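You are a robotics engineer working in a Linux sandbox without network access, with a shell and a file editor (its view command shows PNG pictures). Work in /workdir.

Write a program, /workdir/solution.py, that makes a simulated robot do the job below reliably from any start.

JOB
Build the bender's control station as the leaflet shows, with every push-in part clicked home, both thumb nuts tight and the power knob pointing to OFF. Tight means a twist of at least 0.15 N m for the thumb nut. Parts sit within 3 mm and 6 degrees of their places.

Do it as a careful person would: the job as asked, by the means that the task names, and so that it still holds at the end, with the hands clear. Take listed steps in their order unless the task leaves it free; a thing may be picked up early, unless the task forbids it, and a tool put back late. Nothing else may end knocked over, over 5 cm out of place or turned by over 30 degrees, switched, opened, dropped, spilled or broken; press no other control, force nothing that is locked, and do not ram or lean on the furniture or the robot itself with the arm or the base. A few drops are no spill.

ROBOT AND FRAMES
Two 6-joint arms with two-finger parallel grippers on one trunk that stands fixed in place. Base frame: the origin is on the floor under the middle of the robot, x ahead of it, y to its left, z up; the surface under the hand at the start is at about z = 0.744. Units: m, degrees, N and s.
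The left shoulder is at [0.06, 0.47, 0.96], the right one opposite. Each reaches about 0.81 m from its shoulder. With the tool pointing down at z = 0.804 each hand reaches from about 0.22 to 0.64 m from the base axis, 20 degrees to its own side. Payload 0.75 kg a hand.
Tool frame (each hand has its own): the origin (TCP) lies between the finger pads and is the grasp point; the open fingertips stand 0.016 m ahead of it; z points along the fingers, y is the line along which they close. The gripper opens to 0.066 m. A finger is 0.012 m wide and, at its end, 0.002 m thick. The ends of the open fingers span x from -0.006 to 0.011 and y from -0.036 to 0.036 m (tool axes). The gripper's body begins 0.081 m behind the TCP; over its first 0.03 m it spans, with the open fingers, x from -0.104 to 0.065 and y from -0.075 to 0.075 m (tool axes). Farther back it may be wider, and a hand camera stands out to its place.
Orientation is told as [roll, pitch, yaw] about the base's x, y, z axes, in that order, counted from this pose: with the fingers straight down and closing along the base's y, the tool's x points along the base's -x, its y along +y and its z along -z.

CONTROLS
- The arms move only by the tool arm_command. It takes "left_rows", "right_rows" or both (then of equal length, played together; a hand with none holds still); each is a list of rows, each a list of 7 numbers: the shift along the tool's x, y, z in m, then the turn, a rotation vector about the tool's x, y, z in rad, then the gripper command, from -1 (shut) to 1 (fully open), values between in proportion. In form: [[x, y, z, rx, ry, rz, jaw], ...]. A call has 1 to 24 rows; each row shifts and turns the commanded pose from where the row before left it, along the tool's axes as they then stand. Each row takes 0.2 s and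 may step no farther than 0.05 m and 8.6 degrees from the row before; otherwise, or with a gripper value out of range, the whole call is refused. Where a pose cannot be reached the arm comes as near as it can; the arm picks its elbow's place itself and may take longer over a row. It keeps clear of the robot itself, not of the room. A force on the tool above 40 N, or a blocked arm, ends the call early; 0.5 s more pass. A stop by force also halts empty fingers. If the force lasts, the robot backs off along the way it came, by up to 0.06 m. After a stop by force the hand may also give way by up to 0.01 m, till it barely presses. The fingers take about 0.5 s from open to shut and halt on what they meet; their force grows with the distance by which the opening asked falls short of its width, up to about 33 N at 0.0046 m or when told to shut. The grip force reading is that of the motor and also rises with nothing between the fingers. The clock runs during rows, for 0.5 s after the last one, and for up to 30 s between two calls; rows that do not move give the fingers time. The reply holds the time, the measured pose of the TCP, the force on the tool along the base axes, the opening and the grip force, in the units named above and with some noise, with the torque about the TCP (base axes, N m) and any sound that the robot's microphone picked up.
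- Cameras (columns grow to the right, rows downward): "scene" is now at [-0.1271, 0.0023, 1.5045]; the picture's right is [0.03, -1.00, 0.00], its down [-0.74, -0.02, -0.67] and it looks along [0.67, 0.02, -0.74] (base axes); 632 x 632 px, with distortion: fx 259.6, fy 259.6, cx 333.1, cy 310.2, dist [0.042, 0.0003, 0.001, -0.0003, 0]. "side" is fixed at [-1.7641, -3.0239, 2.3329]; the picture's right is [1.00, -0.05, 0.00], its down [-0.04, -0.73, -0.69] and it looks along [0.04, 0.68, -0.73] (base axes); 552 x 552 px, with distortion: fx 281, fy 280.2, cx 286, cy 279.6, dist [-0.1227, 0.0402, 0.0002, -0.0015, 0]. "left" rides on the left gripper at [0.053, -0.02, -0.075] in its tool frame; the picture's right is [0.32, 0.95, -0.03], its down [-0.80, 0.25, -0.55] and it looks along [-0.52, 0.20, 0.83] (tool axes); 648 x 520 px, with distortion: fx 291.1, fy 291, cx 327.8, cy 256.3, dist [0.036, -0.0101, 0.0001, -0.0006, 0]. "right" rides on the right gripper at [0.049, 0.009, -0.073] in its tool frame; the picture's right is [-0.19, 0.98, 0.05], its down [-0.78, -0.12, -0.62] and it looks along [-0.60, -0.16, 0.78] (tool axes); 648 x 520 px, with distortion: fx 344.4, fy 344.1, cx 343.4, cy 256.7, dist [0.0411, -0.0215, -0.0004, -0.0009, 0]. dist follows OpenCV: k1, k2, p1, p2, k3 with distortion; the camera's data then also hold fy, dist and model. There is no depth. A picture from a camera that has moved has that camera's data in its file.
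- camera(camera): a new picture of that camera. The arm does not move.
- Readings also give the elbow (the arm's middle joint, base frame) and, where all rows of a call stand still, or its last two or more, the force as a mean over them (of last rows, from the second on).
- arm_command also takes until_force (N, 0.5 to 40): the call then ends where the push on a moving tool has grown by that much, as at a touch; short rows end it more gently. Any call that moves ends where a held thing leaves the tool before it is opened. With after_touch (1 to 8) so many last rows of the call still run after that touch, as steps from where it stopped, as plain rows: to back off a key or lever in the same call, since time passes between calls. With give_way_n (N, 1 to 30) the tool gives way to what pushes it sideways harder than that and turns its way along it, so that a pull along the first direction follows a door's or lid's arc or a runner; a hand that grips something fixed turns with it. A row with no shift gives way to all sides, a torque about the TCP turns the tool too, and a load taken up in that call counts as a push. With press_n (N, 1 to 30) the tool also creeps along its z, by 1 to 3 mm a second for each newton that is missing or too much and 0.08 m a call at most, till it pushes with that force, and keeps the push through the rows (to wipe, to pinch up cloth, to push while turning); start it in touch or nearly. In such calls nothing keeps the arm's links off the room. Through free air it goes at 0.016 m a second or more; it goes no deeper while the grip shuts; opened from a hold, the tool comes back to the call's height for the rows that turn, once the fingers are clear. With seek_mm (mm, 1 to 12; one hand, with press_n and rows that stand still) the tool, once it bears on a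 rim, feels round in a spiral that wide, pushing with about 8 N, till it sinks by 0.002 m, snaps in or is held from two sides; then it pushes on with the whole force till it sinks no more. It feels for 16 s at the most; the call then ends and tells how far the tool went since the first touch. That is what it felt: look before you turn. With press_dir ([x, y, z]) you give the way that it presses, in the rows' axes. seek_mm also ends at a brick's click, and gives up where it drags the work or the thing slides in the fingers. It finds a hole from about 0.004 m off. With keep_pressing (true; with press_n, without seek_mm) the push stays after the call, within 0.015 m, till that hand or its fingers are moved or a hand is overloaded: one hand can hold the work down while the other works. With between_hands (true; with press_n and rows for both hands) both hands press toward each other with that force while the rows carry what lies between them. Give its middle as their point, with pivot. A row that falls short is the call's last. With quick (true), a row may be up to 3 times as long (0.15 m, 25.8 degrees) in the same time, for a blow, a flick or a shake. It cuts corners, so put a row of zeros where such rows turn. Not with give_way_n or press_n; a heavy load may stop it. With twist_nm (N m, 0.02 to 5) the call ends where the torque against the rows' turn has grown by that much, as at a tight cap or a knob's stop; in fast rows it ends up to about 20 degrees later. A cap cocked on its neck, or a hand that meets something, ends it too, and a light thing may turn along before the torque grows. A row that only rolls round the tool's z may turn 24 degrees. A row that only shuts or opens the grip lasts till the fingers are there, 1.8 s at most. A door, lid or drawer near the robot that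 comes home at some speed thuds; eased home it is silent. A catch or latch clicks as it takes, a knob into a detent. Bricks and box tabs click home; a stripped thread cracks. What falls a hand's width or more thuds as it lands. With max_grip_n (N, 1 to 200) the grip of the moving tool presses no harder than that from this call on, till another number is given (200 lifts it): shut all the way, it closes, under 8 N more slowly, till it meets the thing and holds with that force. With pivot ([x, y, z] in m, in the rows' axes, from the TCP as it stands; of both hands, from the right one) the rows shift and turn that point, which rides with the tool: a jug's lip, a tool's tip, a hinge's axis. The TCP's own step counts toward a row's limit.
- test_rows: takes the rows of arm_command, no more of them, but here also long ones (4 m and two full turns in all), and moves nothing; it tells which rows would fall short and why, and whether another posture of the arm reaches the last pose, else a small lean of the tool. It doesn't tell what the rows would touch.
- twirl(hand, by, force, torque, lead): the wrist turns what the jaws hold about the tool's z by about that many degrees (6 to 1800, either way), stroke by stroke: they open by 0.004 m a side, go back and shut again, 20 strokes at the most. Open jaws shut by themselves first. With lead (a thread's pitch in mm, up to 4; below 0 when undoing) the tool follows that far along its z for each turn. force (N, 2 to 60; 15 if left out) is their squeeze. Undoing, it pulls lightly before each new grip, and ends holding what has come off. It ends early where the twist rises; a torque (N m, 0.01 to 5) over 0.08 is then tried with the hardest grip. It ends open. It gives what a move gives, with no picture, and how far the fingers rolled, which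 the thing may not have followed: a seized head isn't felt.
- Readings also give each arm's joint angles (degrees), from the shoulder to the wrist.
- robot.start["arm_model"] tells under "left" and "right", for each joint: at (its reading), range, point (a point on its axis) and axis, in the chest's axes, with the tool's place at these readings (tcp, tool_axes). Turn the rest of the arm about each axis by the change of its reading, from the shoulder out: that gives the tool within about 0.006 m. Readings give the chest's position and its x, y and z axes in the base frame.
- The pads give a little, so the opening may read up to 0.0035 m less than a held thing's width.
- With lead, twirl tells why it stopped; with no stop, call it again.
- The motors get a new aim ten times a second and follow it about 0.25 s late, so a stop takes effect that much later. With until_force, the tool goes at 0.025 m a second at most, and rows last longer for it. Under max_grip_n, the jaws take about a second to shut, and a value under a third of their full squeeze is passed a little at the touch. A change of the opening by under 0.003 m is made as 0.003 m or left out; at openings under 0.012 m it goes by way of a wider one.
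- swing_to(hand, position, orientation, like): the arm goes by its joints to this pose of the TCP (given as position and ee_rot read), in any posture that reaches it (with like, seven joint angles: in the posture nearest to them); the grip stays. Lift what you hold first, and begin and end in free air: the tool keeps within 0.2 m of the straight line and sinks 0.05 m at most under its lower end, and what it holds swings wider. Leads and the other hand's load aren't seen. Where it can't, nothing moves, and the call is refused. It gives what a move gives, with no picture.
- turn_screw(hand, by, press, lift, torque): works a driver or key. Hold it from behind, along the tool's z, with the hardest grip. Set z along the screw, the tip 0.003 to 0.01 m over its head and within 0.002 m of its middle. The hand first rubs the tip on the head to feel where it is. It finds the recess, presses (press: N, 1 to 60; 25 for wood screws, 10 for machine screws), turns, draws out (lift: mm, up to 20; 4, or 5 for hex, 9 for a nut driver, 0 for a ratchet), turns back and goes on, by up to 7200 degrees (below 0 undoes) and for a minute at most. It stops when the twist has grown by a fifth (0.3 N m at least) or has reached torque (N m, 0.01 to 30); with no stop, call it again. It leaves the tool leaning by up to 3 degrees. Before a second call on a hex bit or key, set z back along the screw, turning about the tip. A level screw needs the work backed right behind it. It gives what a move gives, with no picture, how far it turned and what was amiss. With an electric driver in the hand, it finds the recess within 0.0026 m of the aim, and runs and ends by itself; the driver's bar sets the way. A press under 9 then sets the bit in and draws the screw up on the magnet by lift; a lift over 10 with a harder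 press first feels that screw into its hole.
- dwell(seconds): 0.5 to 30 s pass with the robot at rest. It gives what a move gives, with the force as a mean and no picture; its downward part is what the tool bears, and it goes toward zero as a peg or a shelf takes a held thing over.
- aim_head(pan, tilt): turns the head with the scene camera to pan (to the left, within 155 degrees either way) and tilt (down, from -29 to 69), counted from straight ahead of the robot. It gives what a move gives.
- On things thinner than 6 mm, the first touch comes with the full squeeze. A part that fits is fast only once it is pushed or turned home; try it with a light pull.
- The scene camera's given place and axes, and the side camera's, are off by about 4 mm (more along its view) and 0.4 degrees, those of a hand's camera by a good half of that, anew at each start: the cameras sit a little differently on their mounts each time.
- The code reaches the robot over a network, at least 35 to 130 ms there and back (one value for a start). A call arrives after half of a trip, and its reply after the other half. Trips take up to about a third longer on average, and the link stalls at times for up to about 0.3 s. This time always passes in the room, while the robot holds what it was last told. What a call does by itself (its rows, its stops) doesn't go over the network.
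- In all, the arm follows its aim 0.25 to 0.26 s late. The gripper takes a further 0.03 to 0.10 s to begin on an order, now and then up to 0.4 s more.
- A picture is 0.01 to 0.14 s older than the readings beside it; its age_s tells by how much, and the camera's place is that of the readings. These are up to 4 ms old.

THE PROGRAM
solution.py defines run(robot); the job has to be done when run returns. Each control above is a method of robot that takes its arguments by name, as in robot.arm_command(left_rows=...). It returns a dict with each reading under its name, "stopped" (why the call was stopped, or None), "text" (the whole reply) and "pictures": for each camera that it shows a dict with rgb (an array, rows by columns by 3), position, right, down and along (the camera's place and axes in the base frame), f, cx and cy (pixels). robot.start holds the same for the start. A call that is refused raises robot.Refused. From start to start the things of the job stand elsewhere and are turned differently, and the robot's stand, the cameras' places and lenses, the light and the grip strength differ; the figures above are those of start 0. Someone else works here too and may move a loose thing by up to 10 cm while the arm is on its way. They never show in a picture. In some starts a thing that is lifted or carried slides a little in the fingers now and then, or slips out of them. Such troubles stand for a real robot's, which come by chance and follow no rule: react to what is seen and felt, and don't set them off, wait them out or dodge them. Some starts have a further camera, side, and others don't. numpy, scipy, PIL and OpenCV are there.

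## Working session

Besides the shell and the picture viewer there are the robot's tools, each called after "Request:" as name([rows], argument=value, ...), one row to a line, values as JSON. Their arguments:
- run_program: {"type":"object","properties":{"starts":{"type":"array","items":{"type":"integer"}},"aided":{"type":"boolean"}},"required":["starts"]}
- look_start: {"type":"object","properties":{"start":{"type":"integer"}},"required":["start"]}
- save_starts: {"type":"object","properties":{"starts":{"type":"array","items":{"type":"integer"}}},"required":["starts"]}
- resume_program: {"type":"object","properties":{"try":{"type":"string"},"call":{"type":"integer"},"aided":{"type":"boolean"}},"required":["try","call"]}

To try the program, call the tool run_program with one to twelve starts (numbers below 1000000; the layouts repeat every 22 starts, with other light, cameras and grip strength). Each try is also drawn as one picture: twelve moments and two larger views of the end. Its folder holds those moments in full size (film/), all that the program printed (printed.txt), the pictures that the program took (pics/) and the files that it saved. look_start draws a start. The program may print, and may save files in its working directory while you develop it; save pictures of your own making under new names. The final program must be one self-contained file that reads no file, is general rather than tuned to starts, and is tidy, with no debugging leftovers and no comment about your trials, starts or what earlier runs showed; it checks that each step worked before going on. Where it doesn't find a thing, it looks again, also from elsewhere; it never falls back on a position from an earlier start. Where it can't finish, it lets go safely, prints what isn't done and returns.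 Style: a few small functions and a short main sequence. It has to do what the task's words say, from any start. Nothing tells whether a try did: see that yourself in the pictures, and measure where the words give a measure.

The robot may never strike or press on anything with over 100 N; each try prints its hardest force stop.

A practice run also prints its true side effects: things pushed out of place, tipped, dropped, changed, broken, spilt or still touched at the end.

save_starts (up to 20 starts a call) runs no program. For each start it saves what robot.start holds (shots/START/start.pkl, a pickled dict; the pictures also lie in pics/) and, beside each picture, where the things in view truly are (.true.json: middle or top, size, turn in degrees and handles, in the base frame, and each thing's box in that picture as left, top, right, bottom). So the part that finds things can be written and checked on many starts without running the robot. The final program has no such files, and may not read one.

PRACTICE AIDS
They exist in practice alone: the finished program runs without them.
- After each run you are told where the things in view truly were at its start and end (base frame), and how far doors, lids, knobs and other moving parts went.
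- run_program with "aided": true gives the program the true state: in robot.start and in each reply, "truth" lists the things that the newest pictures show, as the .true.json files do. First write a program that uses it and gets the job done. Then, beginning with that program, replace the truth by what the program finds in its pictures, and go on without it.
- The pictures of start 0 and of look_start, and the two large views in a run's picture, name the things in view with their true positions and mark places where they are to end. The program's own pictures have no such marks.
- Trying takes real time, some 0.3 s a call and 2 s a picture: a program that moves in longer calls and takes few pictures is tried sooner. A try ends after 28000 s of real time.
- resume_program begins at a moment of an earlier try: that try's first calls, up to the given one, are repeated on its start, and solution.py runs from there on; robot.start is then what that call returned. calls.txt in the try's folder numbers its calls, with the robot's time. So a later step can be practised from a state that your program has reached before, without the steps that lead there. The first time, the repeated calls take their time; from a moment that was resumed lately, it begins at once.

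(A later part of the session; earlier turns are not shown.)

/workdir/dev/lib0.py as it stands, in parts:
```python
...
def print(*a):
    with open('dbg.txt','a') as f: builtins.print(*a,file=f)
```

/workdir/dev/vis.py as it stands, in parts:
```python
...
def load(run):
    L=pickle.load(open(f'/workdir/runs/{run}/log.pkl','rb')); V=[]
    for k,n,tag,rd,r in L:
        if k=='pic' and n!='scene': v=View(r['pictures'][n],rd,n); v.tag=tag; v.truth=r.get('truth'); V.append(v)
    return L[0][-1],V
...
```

```bash
cd /workdir; d=$(ls -d runs/* | tail -1); grep '>>' $d/dbg.txt | head -5; cat > /tmp/t.py <<'E'
import sys; sys.path.insert(0,'dev')
from kin import *
np.set_printoptions(precision=1,formatter={'float':lambda x:'%5.2f'%x})
D=pickle.load(open(sys.argv[1]+'/D.pkl','rb')); q0=D[0][2]
for i,(tag,t,qc,q,p,F,T,cp) in enumerate(D):
    if tag in('down','up'): 
        if i%2==0: print(tag,'e',q-qc,'p',p*1e3,'F',np.array(F))
    elif tag!='step' or i%2==0: print(tag,t,'q',q-q0,'e',q-qc)
E
python3 /tmp/t.py $d | tr -s ' '
```

```text
   >> stops so far: 1, the hardest at 40 N
   >> stopped in row 3 (right hand): the force on the tool passed its limit at 40 N (the readings are from after the stop); the commanded pose is now the measured one
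   >> stops so far: 1, the hardest at 40 N
   >> stops so far: 1, the hardest at 40 N
   >> stops so far: 1, the hardest at 40 N
step 6.4 q [ 0.15 -0.35 -0.03 -0.03 0.42 0.11] e [ 0.15 -0.35 -0.03 -0.03 0.42 0.11]
step 8.0 q [ 0.13 0.02 -0.04 0.19 0.37 0.06] e [ 0.03 -0.38 -0.34 -0.01 0.17 -0.14]
step 9.6 q [ 0.15 0.49 -0.01 0.25 0.67 0.45] e [-0.05 -0.31 -0.61 -0.15 0.27 0.05]
step 11.2 q [ 0.14 0.90 0.22 0.31 0.82 0.81] e [-0.16 -0.30 -0.68 -0.29 0.22 0.21]
step 12.8 q [ 0.25 1.55 0.30 0.75 1.08 0.99] e [-0.15 -0.05 -0.90 -0.05 0.28 0.19]
step 14.5 q [ 0.30 1.75 0.67 1.11 1.11 0.95] e [-0.20 -0.25 -0.83 0.11 0.11 -0.05]
step 16.1 q [ 0.35 1.79 1.43 1.00 1.00 1.16] e [-0.25 -0.61 -0.37 -0.20 -0.20 -0.04]
step 17.8 q [ 0.48 2.22 1.84 1.13 1.26 1.32] e [-0.22 -0.58 -0.26 -0.27 -0.14 -0.08]
step 19.3 q [ 0.49 2.55 2.20 1.39 1.55 1.40] e [-0.31 -0.65 -0.20 -0.21 -0.05 -0.20]
step 20.9 q [ 0.75 3.01 2.43 1.53 1.56 1.59] e [-0.15 -0.59 -0.27 -0.27 -0.24 -0.21]
wait 23.7 q [ 0.90 3.17 2.61 1.88 1.89 2.17] e [-0.05 -0.63 -0.24 -0.02 -0.01 0.27]
wait 25.7 q [ 0.90 3.17 2.61 1.88 1.89 2.17] e [-0.05 -0.63 -0.24 -0.02 -0.01 0.27]
wait 27.7 q [ 0.90 3.17 2.61 1.88 1.89 2.17] e [-0.05 -0.63 -0.24 -0.02 -0.01 0.27]
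wait 29.7 q [ 0.90 3.17 2.61 1.88 1.89 2.17] e [-0.05 -0.63 -0.24 -0.02 -0.01 0.27]
step 30.5 q [ 0.87 3.18 2.65 1.89 1.94 2.14] e [-0.03 -0.42 -0.05 0.09 0.14 0.34]
step 32.1 q [ 0.92 3.18 2.32 1.53 1.99 2.08] e [ 0.12 -0.02 -0.08 -0.07 0.39 0.48]
step 33.7 q [ 0.89 3.22 2.11 1.30 1.67 1.66] e [ 0.19 0.42 0.01 -0.10 0.27 0.26]
step 35.3 q [ 0.80 3.14 1.84 1.06 1.73 1.49] e [ 0.20 0.74 0.04 -0.14 0.53 0.29]
step 36.8 q [ 0.46 3.25 1.51 1.07 1.66 1.25] e [-0.04 1.25 0.01 0.07 0.66 0.25]
step 38.6 q [ 0.42 3.16 1.44 0.83 0.74 0.91] e [ 0.02 1.56 0.24 0.03 -0.06 0.11]
step 40.2 q [ 0.33 2.97 1.30 0.70 0.67 0.99] e [ 0.03 1.77 0.40 0.10 0.07 0.39]
step 42.0 q [ 0.18 2.69 0.76 0.51 0.79 0.45] e [-0.02 1.89 0.16 0.11 0.39 0.05]
step 43.7 q [ 0.14 2.26 0.34 0.28 0.54 0.43] e [ 0.04 1.86 0.04 0.08 0.34 0.23]
step 45.2 q [ 0.03 1.97 0.06 0.24 0.52 -0.16] e [ 0.03 1.97 0.06 0.24 0.52 -0.16]
wait 48.1 q [-0.06 1.51 0.09 0.03 0.25 -0.23] e [-0.01 1.71 0.24 0.13 0.35 -0.13]
wait 50.1 q [-0.05 1.52 0.06 0.03 0.26 -0.22] e [-0.00 1.72 0.21 0.13 0.36 -0.12]
wait 52.1 q [-0.05 1.52 0.06 0.03 0.26 -0.22] e [-0.00 1.72 0.21 0.13 0.36 -0.12]
wait 54.2 q [-0.05 1.52 0.06 0.03 0.26 -0.22] e [-0.00 1.72 0.21 0.13 0.36 -0.12]
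step 55.0 q [-0.04 1.53 0.04 0.03 0.18 -0.21] e [-0.04 1.53 0.04 0.03 0.18 -0.21]
step 56.5 q [-0.05 1.52 0.05 0.08 0.37 0.14] e [-0.15 1.12 -0.25 -0.12 0.17 -0.06]
step 58.1 q [ 0.09 1.52 0.50 0.26 0.22 0.49] e [-0.11 0.72 -0.10 -0.14 -0.18 0.09]
step 59.7 q [ 0.22 1.53 0.49 0.24 0.63 0.63] e [-0.08 0.33 -0.41 -0.36 0.03 0.03]
step 61.5 q [ 0.27 1.52 0.69 0.68 0.92 0.74] e [-0.13 -0.08 -0.51 -0.12 0.12 -0.06]
step 63.1 q [ 0.28 1.50 1.52 0.91 0.81 0.83] e [-0.22 -0.50 0.02 -0.09 -0.19 -0.17]
step 64.7 q [ 0.43 1.90 1.44 0.98 1.28 1.45] e [-0.17 -0.50 -0.36 -0.22 0.08 0.25]
step 66.3 q [ 0.63 2.34 1.58 0.99 1.29 1.64] e [-0.07 -0.46 -0.52 -0.41 -0.11 0.24]
step 67.9 q [ 0.59 2.63 1.95 1.60 1.41 1.49] e [-0.21 -0.57 -0.45 0.00 -0.19 -0.11]
step 69.5 q [ 0.62 3.20 1.97 1.78 2.32 1.46] e [-0.28 -0.40 -0.73 -0.02 0.52 -0.34]
wait 72.3 q [ 0.68 3.39 1.95 1.79 2.35 1.41] e [-0.27 -0.41 -0.90 -0.11 0.45 -0.49]
wait 74.3 q [ 0.68 3.39 1.95 1.79 2.35 1.41] e [-0.27 -0.41 -0.90 -0.11 0.45 -0.49]
wait 76.3 q [ 0.69 3.38 1.97 1.79 2.34 1.42] e [-0.26 -0.42 -0.88 -0.11 0.44 -0.48]
wait 78.2 q [ 0.69 3.38 1.97 1.79 2.34 1.42] e [-0.26 -0.42 -0.88 -0.11 0.44 -0.48]
big0 79.0 q [-2.95 3.34 2.37 1.91 2.17 1.61] e [ 0.10 -0.46 -0.48 0.01 0.27 -0.29]
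w 79.8 q [-3.02 3.36 2.32 1.91 2.20 1.65] e [ 0.03 -0.44 -0.53 0.01 0.30 -0.25]
w 80.6 q [-3.02 3.37 2.33 1.91 2.19 1.65] e [ 0.03 -0.43 -0.52 0.01 0.29 -0.25]
w 81.4 q [-3.02 3.37 2.33 1.91 2.19 1.65] e [ 0.03 -0.43 -0.52 0.01 0.29 -0.25]
big0 82.2 q [ 0.83 3.35 2.54 1.90 1.98 2.00] e [-0.12 -0.45 -0.31 -0.00 0.08 0.10]
w 83.0 q [ 0.90 3.36 2.49 1.90 2.01 2.07] e [-0.05 -0.44 -0.36 -0.00 0.11 0.17]
w 83.8 q [ 0.90 3.34 2.52 1.90 2.00 2.06] e [-0.05 -0.46 -0.33 -0.00 0.10 0.16]
w 84.6 q [ 0.90 3.34 2.52 1.90 2.00 2.06] e [-0.05 -0.46 -0.33 -0.00 0.10 0.16]
big1 85.6 q [ 0.95 1.46 2.54 2.01 2.16 2.05] e [-0.00 1.66 -0.31 0.11 0.26 0.15]
w 86.4 q [ 0.95 1.46 2.54 2.01 2.16 2.05] e [-0.00 1.66 -0.31 0.11 0.26 0.15]
w 87.2 q [ 0.95 1.46 2.54 2.01 2.16 2.05] e [-0.00 1.66 -0.31 0.11 0.26 0.15]
w 88.0 q [ 0.95 1.46 2.54 2.01 2.16 2.05] e [-0.00 1.66 -0.31 0.11 0.26 0.15]
big1 88.8 q [ 0.89 3.27 2.62 2.01 1.97 2.00] e [-0.06 -0.53 -0.23 0.11 0.07 0.10]
w 89.6 q [ 0.90 3.43 2.49 2.01 1.94 2.00] e [-0.05 -0.37 -0.36 0.11 0.04 0.10]
w 90.4 q [ 0.90 3.43 2.49 2.01 1.94 2.00] e [-0.05 -0.37 -0.36 0.11 0.04 0.10]
w 91.2 q [ 0.90 3.43 2.49 2.01 1.94 2.00] e [-0.05 -0.37 -0.36 0.11 0.04 0.10]
big2 92.0 q [ 0.99 3.57 -0.60 1.93 1.89 2.12] e [ 0.04 -0.23 0.55 0.03 -0.01 0.22]
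w 92.8 q [ 0.92 3.67 -0.84 2.04 1.93 2.00] e [-0.03 -0.13 0.31 0.14 0.03 0.10]
w 93.6 q [ 0.92 3.67 -0.84 2.04 1.93 2.00] e [-0.03 -0.13 0.31 0.14 0.03 0.10]
w 94.5 q [ 0.92 3.67 -0.84 2.04 1.93 2.00] e [-0.03 -0.13 0.31 0.14 0.03 0.10]
big2 95.3 q [ 0.92 3.67 2.21 1.89 1.89 2.08] e [-0.03 -0.13 -0.64 -0.01 -0.01 0.18]
w 96.1 q [ 0.92 3.68 2.26 1.90 1.93 2.08] e [-0.03 -0.12 -0.59 -0.00 0.03 0.18]
w 96.9 q [ 0.92 3.68 2.26 1.90 1.93 2.08] e [-0.03 -0.12 -0.59 -0.00 0.03 0.18]
w 97.7 q [ 0.92 3.68 2.26 1.90 1.93 2.08] e [-0.03 -0.12 -0.59 -0.00 0.03 0.18]
big3 98.6 q [ 0.89 3.59 2.36 -1.89 2.05 2.02] e [-0.06 -0.21 -0.49 0.21 0.15 0.12]
w 99.4 q [ 0.91 3.62 2.29 -2.00 2.29 2.09] e [-0.04 -0.18 -0.56 0.10 0.39 0.19]
w 100.2 q [ 0.91 3.62 2.29 -2.00 2.29 2.09] e [-0.04 -0.18 -0.56 0.10 0.39 0.19]
w 101.0 q [ 0.91 3.62 2.29 -2.00 2.29 2.09] e [-0.04 -0.18 -0.56 0.10 0.39 0.19]
big3 101.9 q [ 0.91 3.61 2.33 1.69 2.34 1.99] e [-0.04 -0.19 -0.52 -0.21 0.44 0.09]
w 102.7 q [ 0.89 3.61 2.34 1.80 2.33 1.92] e [-0.06 -0.19 -0.51 -0.10 0.43 0.02]
w 103.5 q [ 0.90 3.60 2.35 1.80 2.32 1.93] e [-0.05 -0.20 -0.50 -0.10 0.42 0.03]
w 104.2 q [ 0.90 3.60 2.35 1.80 2.32 1.93] e [-0.05 -0.20 -0.50 -0.10 0.42 0.03]
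big4 105.0 q [ 0.91 3.61 2.59 1.77 -1.63 1.94] e [-0.04 -0.19 -0.26 -0.13 0.47 0.04]
w 105.8 q [ 0.92 3.59 2.63 1.76 -1.75 1.94] e [-0.03 -0.21 -0.22 -0.14 0.35 0.04]
w 106.7 q [ 0.92 3.59 2.63 1.76 -1.75 1.94] e [-0.03 -0.21 -0.22 -0.14 0.35 0.04]
w 107.4 q [ 0.92 3.59 2.63 1.76 -1.75 1.94] e [-0.03 -0.21 -0.22 -0.14 0.35 0.04]
big4 108.2 q [ 0.92 3.62 2.76 1.90 1.20 1.96] e [-0.03 -0.18 -0.09 -0.00 -0.70 0.06]
w 109.0 q [ 0.92 3.60 2.81 1.91 1.36 1.97] e [-0.03 -0.20 -0.04 0.01 -0.54 0.07]
w 109.9 q [ 0.92 3.60 2.81 1.91 1.36 1.97] e [-0.03 -0.20 -0.04 0.01 -0.54 0.07]
w 110.7 q [ 0.92 3.60 2.81 1.91 1.36 1.97] e [-0.03 -0.20 -0.04 0.01 -0.54 0.07]
big5 111.5 q [ 0.93 3.62 2.76 1.91 1.59 -1.53] e [-0.02 -0.18 -0.09 0.01 -0.31 0.57]
w 112.3 q [ 0.93 3.63 2.72 1.91 1.94 -1.81] e [-0.02 -0.17 -0.13 0.01 0.04 0.29]
w 113.0 q [ 0.93 3.63 2.72 1.91 1.94 -1.81] e [-0.02 -0.17 -0.13 0.01 0.04 0.29]
w 113.8 q [ 0.93 3.63 2.72 1.91 1.94 -1.81] e [-0.02 -0.17 -0.13 0.01 0.04 0.29]
big5 114.7 q [ 0.91 3.59 2.82 1.60 2.18 1.84] e [-0.04 -0.21 -0.03 -0.30 0.28 -0.06]
w 115.5 q [ 0.91 3.59 2.82 1.60 2.18 1.84] e [-0.04 -0.21 -0.03 -0.30 0.28 -0.06]
w 116.3 q [ 0.91 3.59 2.82 1.60 2.18 1.84] e [-0.04 -0.21 -0.03 -0.30 0.28 -0.06]
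w 117.1 q [ 0.91 3.59 2.82 1.60 2.18 1.84] e [-0.04 -0.21 -0.03 -0.30 0.28 -0.06]
down e [ 0.09 -0.18 -0.29 0.10 0.67 0.07] p [319.00 0.50 799.80] F [-2.25 -3.67 1.03]
down e [ 0.05 -0.35 -0.35 0.11 0.60 0.02] p [319.90 1.30 795.70] F [-0.79 -1.39 1.54]
down e [ 0.05 -0.42 -0.59 0.11 0.82 0.02] p [320.40 2.20 791.50] F [-0.86 -1.07 1.69]
down e [ 0.03 -0.43 -0.59 0.11 0.72 0.00] p [320.70 2.50 785.60] F [-0.07 -0.07 1.90]
down e [ 0.02 -0.35 -0.66 0.12 0.61 -0.01] p [321.10 3.00 779.20] F [ 0.10 0.83 1.36]
down e [-0.01 -0.34 -0.64 0.13 0.57 -0.04] p [321.30 2.90 773.00] F [ 0.29 0.49 1.19]
down e [ 0.02 -0.32 -0.73 0.12 0.65 -0.02] p [321.30 3.30 767.20] F [ 0.68 1.15 1.81]
down e [ 0.01 -0.24 -0.71 0.15 0.55 -0.15] p [321.30 3.30 760.40] F [-0.22 0.32 1.89]
down e [ 0.01 -0.94 -0.64 0.13 1.08 -0.03] p [321.50 3.50 760.30] F [-2.69 -4.99 10.80]
down e [-0.01 -1.65 -0.58 0.16 1.73 -0.17] p [321.60 3.50 760.30] F [-6.71 -13.16 18.94]
down e [-0.02 -2.39 -0.44 0.16 2.22 -0.19] p [321.80 3.60 760.20] F [-10.34 -20.01 26.83]
up e [-0.16 -2.20 -0.35 -0.06 1.75 -0.27] p [323.60 3.00 760.30] F [ 1.11 1.95 0.82]
up e [-0.10 -1.13 -0.49 0.17 2.52 -0.26] p [319.70 -1.50 760.50] F [ 0.07 0.70 -2.37]
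up e [-0.09 -1.17 -0.55 0.17 2.32 -0.25] p [320.10 -0.60 771.30] F [ 1.85 3.47 -2.71]
up e [-0.07 -0.94 -0.59 0.16 2.63 -0.22] p [319.10 -2.10 779.20] F [-0.14 0.32 -2.62]
up e [-0.10 -0.85 -0.77 0.29 2.73 -0.34] p [319.20 -1.80 789.30] F [-0.24 -0.58 -2.96]
up e [-0.07 -0.72 -0.77 0.28 2.60 -0.30] p [318.90 -1.80 798.20] F [-0.57 -0.79 -2.60]
up e [-0.10 -0.66 -0.97 0.30 2.62 -0.43] p [319.40 -1.30 808.60] F [-0.58 -0.87 -2.86]
up e [-0.13 -0.43 -1.22 0.30 2.85 -0.45] p [319.60 -1.50 817.70] F [-0.80 -1.05 -2.84]
up e [-0.11 -0.54 -1.16 0.29 2.91 -0.42] p [319.20 -1.80 828.50] F [-0.53 -1.16 -2.70]
up e [-0.11 -0.42 -1.20 0.29 2.82 -0.41] p [319.20 -1.80 837.70] F [-0.35 -0.81 -3.07]
```

```bash
cd /workdir; ls; ls dev runs v | head -100; cat dev/kin.py dev/lib0.py
```

```text
dev
pics
runs
shots
solution.py
start0
v
dev:
ba.py
kin.py
lib0.py
models.py
mont.py
vis.py

runs:
002_start1
004_start0
005_start0
006_start1
006_start15
006_start19
006_start8
007_start0

v:
a.png
b.png
base.png
c.png
cover.png
m0.png
m1.png
import numpy as np, pickle, time
from scipy.spatial.transform import Rotation as Rot
R0=np.diag([-1.,1,-1])
def rot(rpy): return Rot.from_euler('xyz',rpy,degrees=True).as_matrix()@R0
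def rpy(R): return Rot.from_matrix(R@R0).as_euler('xyz',degrees=True)
def rv(R): return Rot.from_matrix(R).as_rotvec()
def ex(v): return Rot.from_rotvec(v).as_matrix()
np.set_printoptions(precision=4,suppress=True,linewidth=200)
SH={'left':np.array([0.06,0.47,0.9601]),'right':np.array([0.06,-0.47,0.9601])}
SG={'left':-1,'right':1}
UP=np.hypot(.3,.06); BEND=np.arctan2(.06,.3); FORE=.2996; HAND=.1995
def Rx(a): c,s=np.cos(a),np.sin(a); return np.array([[1,0,0],[0,c,-s],[0,s,c]])
def Ry(a): c,s=np.cos(a),np.sin(a); return np.array([[c,0,s],[0,1,0],[-s,0,c]])
def Rz(a): c,s=np.cos(a),np.sin(a); return np.array([[c,-s,0],[s,c,0],[0,0,1]])
def fk(n,qd):
    q=np.radians(qd); g=SG[n]
    R=Rz(g*q[0])@Ry(q[1]); p=SH[n]+R@[.06,0,.3]
    R=R@Ry(q[2]-np.pi/2); p=p+R@[FORE,0,0]
    R=R@Rx(g*q[3])@Ry(q[4])@Rx(g*q[5])@Ry(np.pi/2)
    return p+R[:,2]*HAND,R
def ik(n,p,R):
    g=SG[n]; w=p-R[:,2]*HAND-SH[n]; a=np.arctan2(w[1],w[0]); r=np.hypot(w[0],w[1]); d=np.linalg.norm(w)
    if d>UP+FORE-1e-4: return None
    q1=np.arctan2(r,w[2])-np.arccos((UP**2+d*d-FORE**2)/(2*UP*d))-BEND
    q2=np.arccos((d*d-UP**2-FORE**2)/(2*UP*FORE))+BEND
    M=(Rz(a)@Ry(q1+q2-np.pi/2)).T@R@Ry(-np.pi/2)
    return np.degrees([g*a,q1,q2,g*np.arctan2(M[1,0],-M[2,0]),np.arccos(M[0,0]),g*np.arctan2(M[0,1],M[0,2])])
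def joints(r,n): return np.delete(r[n+'_joint angles'],2)
def feas(n,p,R,m=0):
    q=ik(n,np.array(p,float),R)
    return q is not None and q[1]<68-m and q[2]>25 and abs(q[3])<170 and q[4]<124 and abs(q[5])<172
def jac(n,q):
    p,R=fk(n,q); J=np.zeros((6,6))
    for i in range(6):
        d=np.zeros(6); d[i]=1e-3; p2,R2=fk(n,q+d); J[:,i]=np.r_[p2-p,rv(R2@R.T)]/np.radians(1e-3)
    return J
LOG=[]
def tool(az,tilt,spin=0): return Rz(np.radians(az))@Ry(-np.radians(tilt))@R0@Rz(np.radians(spin))
class Arm:
    def __init__(s,robot,name):
        s.r=robot; s.n=name; s.read(robot.start); s.cp=s.p.copy(); s.cR=s.R.copy(); s.jaw=1
    def az(s,p): d=np.array(p)-SH[s.n]; return np.degrees(np.arctan2(d[1],d[0]))
    def read(s,r):
        s.last=r; s.p=np.array(r[s.n+'_position']); s.R=rot(r[s.n+'_ee_rot']); s.F=np.array(r[s.n+'_wrist_force']); s.w=r[s.n+'_width']
    def rows(s,p,R,step=0.04,ang=8):
        d=p-s.cp; v=rv(s.cR.T@R)
        n=int(max(1,np.ceil(np.linalg.norm(d)/step),np.ceil(np.degrees(np.linalg.norm(v))/ang)))
        out=[];Rc=s.cR
        for i in range(n):
            out.append([*map(float,Rc.T@d/n),*map(float,v/n),s.jaw]); Rc=Rc@ex(v/n)
            if not feas(s.n,s.cp+d*(i+1)/n,Rc): return None
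        return out
    def cmd(s,rows,**k):
        r=s.r.arm_command(**{s.n+'_rows':rows},**k); s.read(r); LOG.append(('cmd',s.n,rows,k,r))
        for l in r['text'].split('\n'):
            if not l.startswith(('time','left_','right_','chest','head','left joints','right joints')): print('   >>',l)
        return r
    def go(s,p,R=None,step=0.04,still=0,**k):
        p=np.array(p,float); R=s.cR if R is None else R
        rows=s.rows(p,R,step)
        if rows is None: print('INFEASIBLE',s.n,p,ik(s.n,p,R)); return None
        rows+=[[0,0,0,0,0,0,s.jaw]]*still
        for i in range(0,len(rows),24):
            r=s.cmd(rows[i:i+24],**k)
            if r['stopped']: print('STOP',r['stopped']); break
        s.cp=p;s.cR=R
        s.show()
        return r
    def show(s):
        r=s.last;p=s.cp;R=s.cR
        print(s.n,'t',r['time'],'cmd',p,'err',((s.p-p)*1e3).round(1),np.degrees(rv(s.R@R.T)).round(1),'F',s.F,'w',s.w,'q',joints(r,s.n),'dq',(joints(r,s.n)-ik(s.n,p,R)).round(2))
    def lean(s,p,tilt,spin=0,az=None,**k): return s.go(p,tool(s.az(p) if az is None else az,tilt,spin),**k)
    def pic(s,tag=''):
        r=s.r.camera(camera=s.n); LOG.append(('pic',s.n,tag,s.last,r)); return r
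    def grip(s,j,**k):
        s.jaw=j; s.cmd([[0,0,0,0,0,0,j]],**k); s.show()
def dump(): pickle.dump(LOG,open('log.pkl','wb'))
import builtins
def print(*a):
    with open('dbg.txt','a') as f: builtins.print(*a,file=f)
```

```bash
cd /workdir; cat dev/vis.py dev/models.py dev/ba.py dev/mont.py
```

```text
import cv2
from kin import *
from scipy.spatial import ConvexHull
def pose(R=np.eye(3),p=(0,0,0)):
    T=np.eye(4); T[:3,:3]=R; T[:3,3]=p; return T
def inv(T): return pose(T[:3,:3].T,-T[:3,:3].T@T[:3,3])
def app(T,P): return P@T[:3,:3].T+T[:3,3]
def twist(T): return np.r_[T[:3,3],rv(T[:3,:3])]
def nudge(v): return pose(ex(v[3:]),v[:3])
def rect(w,d,z,x=0,y=0,c=0):
    a,b=w/2,d/2
    P=[(a,b),(-a,b),(-a,-b),(a,-b)] if not c else [(a,b-c),(a-c,b),(c-a,b),(-a,b-c),(-a,c-b),(c-a,-b),(a-c,-b),(a,c-b)]
    return np.c_[np.array(P)+[x,y],np.full(len(P),z)]
def ring(d,z,x=0,y=0,n=32):
    a=np.arange(n)*2*np.pi/n; return np.c_[x+d/2*np.cos(a),y+d/2*np.sin(a),np.full(n,z)]
def box(w,d,z0,z1,x=0,y=0,c=0): return np.r_[rect(w,d,z0,x,y,c),rect(w,d,z1,x,y,c)]
def rod(d,z0,z1,x=0,y=0): return np.r_[ring(d,z0,x,y),ring(d,z1,x,y)]
class Shape:
    def __init__(s,solids,marks=(),step=2.):
        E=[];s.planes=[];off=0;pid=0
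        for V in solids:
            h=ConvexHull(V); s.planes.append(np.unique(h.equations.round(6),axis=0))
            for f,nb in enumerate(h.neighbors):
                for k,g in enumerate(nb):
                    if f<g and h.equations[f,:3]@h.equations[g,:3]<.99999:
                        E.append((*(np.delete(h.simplices[f],k)+off),h.equations[f,:3],h.equations[g,:3],h.equations[f,:3]@h.equations[g,:3]<.5,pid))
            off+=len(V);pid+=1
        for V in marks:
            E+=[(off+i,off+(i+1)%len(V),[0,0,1],[0,0,1],True,pid) for i in range(len(V))]; off+=len(V);pid+=1
        s.V=np.vstack([*solids,*marks]); S=[]
        for i,j,n1,n2,sh,pid in E:
            l=np.linalg.norm(s.V[i]-s.V[j]); n=int(np.clip(round(l/step),1,60))
            S+=[(i,j,(k+.5)/n,*n1,*n2,sh,pid,min(l/n,step)) for k in range(n)]
        S=np.array(S); s.i,s.j=S[:,:2].T.astype(int); s.t=S[:,2:3]; s.n1=S[:,3:6]; s.n2=S[:,6:9]; s.sharp=S[:,9]>0; s.pid=S[:,10].astype(int); s.len=S[:,11]
        s.P=s.at(s.V); d=s.V[s.j]-s.V[s.i]; s.dir=d/np.linalg.norm(d,axis=1,keepdims=True); s.solids=solids
    def at(s,V): return V[s.i]*(1-s.t)+V[s.j]*s.t
    def hides(s,eye,P,margin=-0.05):
        out=np.zeros(len(P),bool)
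        for pl in s.planes:
            a=pl[:,:3]@eye+pl[:,3]-margin; b=(P-eye)@pl[:,:3].T; t=-a/np.where(abs(b)<1e-9,1e-9,b)
            out|=np.maximum(np.where(b<-1e-9,t,0).max(1),0)<np.minimum(np.where(b>=-1e-9,t,1).min(1),1)
        return out
    def visible(s,eye):
        v=eye-s.P; f1=(v*s.n1).sum(1)>0; f2=(v*s.n2).sum(1)>0
        k=np.flatnonzero((f1!=f2)|(s.sharp&f1)); return k[~s.hides(eye,s.P[k])]
FINGER=Shape([np.array([[-6,0,16],[11,0,16],[-6,3,16],[11,3,16],[-20,0,-81],[30,0,-81],[-20,48,-81],[30,48,-81],[-15,45,-45],[25,45,-45]],float)])
class View:
    def __init__(s,pic,rd=None,n=None):
        s.rgb=pic['rgb']; s.f=np.array([pic['f'],pic['fy']]); s.c=np.array([pic['cx'],pic['cy']]); s.D=np.array(pic['dist'],float)
        s.T=pose(Rot.from_matrix(np.array([pic['right'],pic['down'],pic['along']]).T).as_matrix(),np.array(pic['position'])*1e3)
        s.n=n
        if rd is not None:
            s.tool=pose(rot(rd[n+'_ee_rot']),np.array(rd[n+'_position'])*1e3); s.mount=inv(s.tool)@s.T; s.w=rd[n+'_width']*1e3; s.rd=rd
    @property
    def img(s): return cv2.GaussianBlur(np.sqrt(s.rgb.astype(np.float32)+10)*22,(0,0),.7)
    def proj(s,Q):
        x,y=Q[...,0]/Q[...,2],Q[...,1]/Q[...,2]; k1,k2,p1,p2,_=s.D; r2=np.minimum(x*x+y*y,3); c=1+k1*r2+k2*r2*r2
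        return np.stack([x*c+2*p1*x*y+p2*(r2+2*x*x),y*c+p1*(r2+2*y*y)+2*p2*x*y],-1)*s.f+s.c
    def edges(s,sh,T,sc,border=3):
        k=sh.visible(inv(T)[:3,3]/sc); Q=app(T,sh.P[k]*sc); u=s.proj(Q); h,w=s.rgb.shape[:2]
        ok=(Q[:,2]>20)&(u[:,0]>border)&(u[:,0]<w-1-border)&(u[:,1]>border)&(u[:,1]<h-1-border)
        if s.n:
            for g in(1,-1):
                f=lambda P:P*[1,g,1]-[0,s.w/2,0]
                ok&=~FINGER.hides(f(s.mount[:3,3]),f(app(s.mount,Q)),3)
        k,Q,u=k[ok],Q[ok],u[ok]; t=s.proj(Q+sh.dir[k]@T[:3,:3].T*.1)-u; l=np.linalg.norm(t,axis=1,keepdims=True)+1e-9; t/=l
        return k,u,np.c_[-t[:,1],t[:,0]],np.minimum(l[:,0]*10*sh.len[k]/3,1)
def orient_maps(img,blur):
    gx=cv2.Sobel(img,-1,1,0)/8; gy=cv2.Sobel(img,-1,0,1)/8
    a,b,c=(gx*gx).sum(2),(gx*gy).sum(2),(gy*gy).sum(2); m=np.sqrt(a+c); th=.5*np.arctan2(2*b,a-c)
    w=m*m/(m*m+36+cv2.GaussianBlur(m*m,(0,0),2))
    return [cv2.GaussianBlur(w*(np.cos(th-k*np.pi/8)**6-.15),(0,0),blur) for k in range(8)]
def slide(v,sh,Ts,sc,r,blur=1.2):
    M=[np.pad(m,r) for m in orient_maps(v.img,blur)]; out=[]
    for T in Ts:
        k,u,n,w=v.edges(sh,T,sc); S=np.zeros((2*r+1,2*r+1),np.float32)
        if len(k)<10: continue
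        for (x,y),b,ww in zip(u.round().astype(int),np.round(np.arctan2(n[:,1],n[:,0])*8/np.pi).astype(int)%8,w): S+=ww*M[b][y:y+2*r+1,x:x+2*r+1]
        y,x=np.unravel_index(S.argmax(),S.shape); a=np.r_[(u.mean(0)-v.c)/v.f,1]; b=a+np.r_[np.array([x-r,y-r])/v.f,0]
        out.append((S.max()/w.sum(),pose(ex(np.cross(a,b)/np.linalg.norm(a)/np.linalg.norm(b)))@T))
    return sorted(out,key=lambda o:-o[0])
def peaks(img,u,n,r):
    s=np.arange(-r-1,r+1.1,.5); t=np.c_[n[:,1],-n[:,0]]; pr=0
    for o in(-1,0,1):
        g=((u+o*t)[:,None]+s[:,None]*n[:,None]).astype(np.float32); pr=pr+cv2.remap(img,g[...,0],g[...,1],cv2.INTER_CUBIC,borderMode=cv2.BORDER_REPLICATE)/3
    g=np.linalg.norm(pr[:,2:]-pr[:,:-2],axis=2); a,b,c=g[:,:-2],g[:,1:-1],g[:,2:]
    return s[2:-2]+.25*np.clip((a-c)/(a-2*b+c-1e-9),-1,1),np.where((b>a)&(b>=c),b*b/(b*b+100),0)
def match(v,img,sh,T,sc,sig):
    k,u,n,w0=v.edges(sh,T,sc)
    pos,st=peaks(img,u,n,int(2.5*sig+1)); w=st*np.exp(-.5*(pos/sig)**2); b=w.argmax(1); i=np.arange(len(k))
    e=pos[i,b]; w=w[i,b]*w0; P=sh.P[k]*sc
    J=np.stack([((v.proj(app(T@nudge(d),P))-u)*n).sum(1)/d.sum() for d in np.diag([.01]*3+[1e-4]*3)],1)
    return k,u,n,e,w,J,w0
def refine(v,sh,T,sc,sigs=(3,3,2,2,1.5,1.5,1,1,1),prior=None,W=np.diag([1/400.]*3+[100.]*3)):
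    img=v.img; prior=T if prior is None else prior
    for sig in sigs:
        k,u,n,e,w,J,w0=match(v,img,sh,T,sc,sig); H=(J.T*w)@J/sig**2
        T=T@nudge(np.linalg.solve(H+W,(J.T*w)@e/sig**2+W@twist(inv(T)@prior)))
    return T,w.sum()/w0.sum(),H
def draw(v,items,k=2,crop=None):
    im=cv2.resize(v.rgb[...,::-1],None,fx=k,fy=k,interpolation=cv2.INTER_CUBIC); U=[]
    for sh,T,sc in items:
        u=v.edges(sh,T,sc)[1]; U.append(u)
        for p in u: cv2.circle(im,tuple(((p+.5)*k-.5).round().astype(int).tolist()),0 if k<3 else 1,(255,0,255),-1)
    if crop:
        c=(np.vstack(U).mean(0)*k).astype(int); im=cv2.getRectSubPix(im,(crop,crop),(float(c[0])+.5,float(c[1])+.5))
    return im
def load(run):
    L=pickle.load(open(f'/workdir/runs/{run}/log.pkl','rb')); V=[]
    for k,n,tag,rd,r in L:
        if k=='pic' and n!='scene': v=View(r['pictures'][n],rd,n); v.tag=tag; v.truth=r.get('truth'); V.append(v)
    return L[0][-1],V
def truepose(t): return pose(Rz(np.radians(t['yaw'])),np.array([*t['centre'][:2],t['foot_top_z'][0]])*1e3)
from vis import *
BASE=dict(z0=4,pw=233,pd=113,zc=7,tw=228,tdd=108,z1=10,cz=17,cw=22,cd=30,ciw=12.7,cid=18.8,cy=-25,c1=-22.5,c2=22.5,c3=67.5,rz=17,rw=28,rd=32,riw=18.7,rid=18.7,ry=32,r1=-60,r2=-18,
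 fz=17,fw=15,fd=34,fiw=8.7,fid=23.6,fy=32,f1=19,f2=45,f3=71,sx=100,sy=32,sd=12,sz=61,td=6,tz=72.5,ww=29.2,wz=37.5,wx=-67.5,wy=-23)
def base(p):
    g=type('g',(),p); S=[box(240,120,0,g.z0),np.r_[box(g.pw,g.pd,g.z0,g.zc),rect(g.tw,g.tdd,g.z1)],box(g.ww,g.ww,g.z1,g.wz,g.wx,g.wy)]; M=[]
    for k,xs in(('c',(g.c1,g.c2,g.c3)),('r',(g.r1,g.r2)),('f',(g.f1,g.f2,g.f3))):
        for x in xs: S.append(box(p[k+'w'],p[k+'d'],g.z1,p[k+'z'],x,p[k+'y'])); M.append(rect(p[k+'iw'],p[k+'id'],p[k+'z'],x,p[k+'y']))
    for x in(-g.sx,g.sx): S+=[rod(g.sd,g.z1,g.sz,x,g.sy),rod(g.td,g.sz,g.tz,x,g.sy)]
    return S,M
COVER=dict(h=60,hx=100,hy=32,hd=6.7,lw=169.7,ld=39.8,ly=35.9,rd=28.5,ri=20.6,rz=70.8,ry=-22,r1=-22.5,r2=22.5,r3=67.5,kx=-67.5,ky=-22,kw=23.7,kd=23.6,kz=70.7,kiw=8.7,kid=14.6,py=34,fd=30.1,fz=62.2,bd=16.8,bi=10.5,bz=66.9)
def cover(p):
    g=type('g',(),p); S=[box(240,120,0,g.h),box(g.kw,g.kd,g.h,g.kz,g.kx,g.ky),rod(g.fd,g.h,g.fz,0,g.py),rod(g.bd,g.fz,g.bz,0,g.py)]
    M=[ring(g.hd,g.h,x,g.hy,16) for x in(-g.hx,g.hx)]+[rect(g.lw,g.ld,g.h,0,g.ly),rect(g.kiw,g.kid,g.kz,g.kx,g.ky),ring(g.bi,g.bz,0,g.py)]
    for x in(g.r1,g.r2,g.r3): S.append(rod(g.rd,g.h,g.rz,x,g.ry)); M.append(ring(g.ri,g.rz,x,g.ry))
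    return S,M
BASE.update(pw=232.8,pd=112.8,zc=9.2,tw=229,tdd=109,z1=11,cz=17.9,rz=17.9,fz=17.9,cy=-26,ry=31,fy=31,sz=62.2,tz=73,td=5,wz=38.1,wy=-24,fw=14.8,fd=33.8,rw=27.9,rd=31.9,sd=11.8)
from models import *
def ba(fn,p,obs,sigs,fixed=(),step=2.,dof=None):
    keys=[k for k in p if k not in fixed]; imgs=[o[0].img for o in obs]
    for sig in sigs:
        sh=Shape(*fn(p),step=step); dP=[]
        for k in keys: S,M=fn({**p,k:p[k]+.01}); dP.append(sh.at(np.vstack([*S,*M]))-sh.P)
        A=np.eye(len(keys))*.3; B=np.zeros(len(keys)); st=[]; sco=[]
        for o,img in zip(obs,imgs):
            v,T,sc=o; k,u,n,e,w,J,w0=match(v,img,sh,T,sc,sig); sco.append(w.sum()/w0.sum())
            G=np.stack([((v.proj(app(T,(sh.P[k]+d[k])*sc))-u)*n).sum(1)/.01 for d in dP],1)
            Hi=np.linalg.inv((J.T*w)@J+(np.diag([.01]*3+[100]*3) if dof is None else dof)); C=(J.T*w)@G; b=(J.T*w)@e
            A+=(G.T*w)@G-C.T@Hi@C; B+=(G.T*w)@e-C.T@Hi@b; st.append((Hi,C,b))
        d=np.linalg.solve(A,B)
        for o,(Hi,C,b) in zip(obs,st): o[1]=o[1]@nudge(Hi@(b-C@d))
        for k,x in zip(keys,d): p[k]=round(float(p[k]+x),2)
    print('score',np.percentile(sco,[0,10,50,100]).round(2)); print(p); return sco
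import sys,cv2,numpy as np,os
def mont(ims,cols,out,scale=1):
    ims=[cv2.resize(i,None,fx=scale,fy=scale,interpolation=cv2.INTER_AREA if scale<1 else cv2.INTER_CUBIC) for i in ims]
    h=max(i.shape[0] for i in ims); w=max(i.shape[1] for i in ims)
    rows=(len(ims)+cols-1)//cols; M=np.zeros((h*rows,w*cols,3),np.uint8)
    for k,i in enumerate(ims): M[k//cols*h:k//cols*h+i.shape[0],k%cols*w:k%cols*w+i.shape[1]]=i
    cv2.imwrite(out,M)
if __name__=='__main__':
    out,cols,scale=sys.argv[1],int(sys.argv[2]),float(sys.argv[3]); ims=[]
    for f in sys.argv[4:]:
        i=cv2.imread(f); cv2.putText(i,os.path.basename(f)[:-4],(5,20),0,0.6,(0,255,255),2); ims.append(i)
    mont(ims,cols,out,scale)
```

View /workdir/start0/pics/000_scene.png

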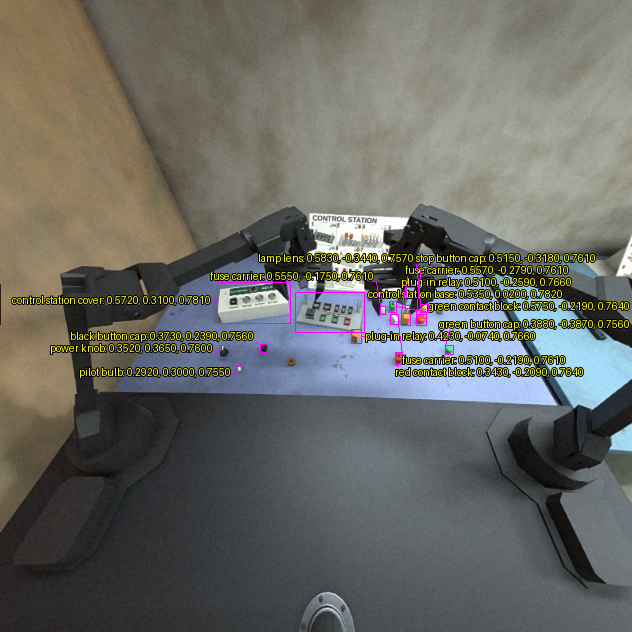

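```bash
cd /workdir; ls runs/005_start0/pics | grep png | tr '\n' ' '; ls runs/004_start0/pics | grep png| tr '\n' ' '; ls runs/002_start1/pics | grep png | tr '\n' ' '; ls shots/3 shots/3/pics; python3 -c "
import json
t=json.load(open('shots/3/pics/000_scene.true.json'))
print(json.dumps(t)[:1500])"
```

```text
000_left.png 000_right.png 000_scene.png 000_side.png 004_right.png 006_right.png 008_right.png 010_right.png 013_right.png 015_right.png 017_right.png 020_right.png 022_right.png 024_right.png 026_right.png 029_right.png 031_right.png 033_right.png 035_right.png 038_right.png 040_right.png 042_right.png 047_left.png 049_left.png 052_left.png 054_left.png 056_left.png 059_left.png 061_left.png 063_left.png 066_left.png 068_left.png 070_left.png 073_left.png 000_left.png 000_right.png 000_scene.png 000_side.png 006_scene.png 008_right.png 010_right.png 013_right.png 015_right.png 017_right.png 019_right.png 022_right.png 024_right.png 026_right.png 028_right.png 032_left.png 034_left.png 037_left.png 039_left.png 000_left.png 000_right.png 000_scene.png 000_side.png shots/3:
pics
start.pkl

shots/3/pics:
000_left.json
000_left.png
000_left.true.json
000_right.json
000_right.png
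000_right.true.json
000_scene.json
000_scene.png
000_scene.true.json
000_side.json
000_side.png
000_side.true.json
{"time_s": 0.0, "things": [{"name": "control station base", "centre": [0.526, 0.007, 0.78], "size": [0.252, 0.126, 0.077], "yaw": -73.0, "tilt": 0, "foot_top_z": [0.742, 0.819], "box": [313, 221, 396, 270]}, {"name": "control station cover", "centre": [0.602, 0.304, 0.779], "size": [0.252, 0.126, 0.075], "yaw": -112.0, "tilt": 0, "foot_top_z": [0.742, 0.816], "box": [225, 194, 304, 252]}, {"name": "plug-in relay", "centre": [0.56, -0.179, 0.764], "size": [0.028, 0.023, 0.045], "yaw": -109.0, "tilt": 0, "foot_top_z": [0.742, 0.787], "box": [405, 235, 417, 251]}, {"name": "plug-in relay", "centre": [0.513, -0.287, 0.764], "size": [0.028, 0.023, 0.045], "yaw": 24.0, "tilt": 0, "foot_top_z": [0.742, 0.787], "box": [439, 248, 454, 264]}, {"name": "fuse carrier", "centre": [0.608, -0.273, 0.758], "size": [0.014, 0.029, 0.034], "yaw": 175.0, "tilt": 0, "foot_top_z": [0.742, 0.775], "box": [434, 230, 445, 240]}, {"name": "fuse carrier", "centre": [0.6, -0.224, 0.758], "size": [0.014, 0.029, 0.034], "yaw": -107.0, "tilt": 0, "foot_top_z": [0.742, 0.775], "box": [420, 230, 428, 243]}, {"name": "fuse carrier", "centre": [0.66, -0.251, 0.758], "size": [0.014, 0.029, 0.034], "yaw": 179.0, "tilt": 0, "foot_top_z": [0.742, 0.775], "box": [426, 219, 437, 229]}, {"name": "green contact block", "centre": [0.338, -0.122, 0.762], "size": [0.017, 0.029, 0.04], "yaw": -113.0, "tilt": 0, "foot_top_z": [0.742, 0.782], "box": [387, 292, 398, 306]}, {"name": "green contact block", "centre": [0.379, -0
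```

```bash
cd /workdir; python3 dev/mont.py v/a.png 4 0.75 runs/004_start0/pics/0{08,10,13,15,17,19,22,24,26,28}_right.png runs/004_start0/pics/0{32,34}_left.png; python3 dev/mont.py v/b.png 4 0.75 runs/005_start0/pics/0{04,08,13,17,22,26,31,35,40}_right.png runs/005_start0/pics/0{49,61,73}_left.png
```

```text
(no output)
```

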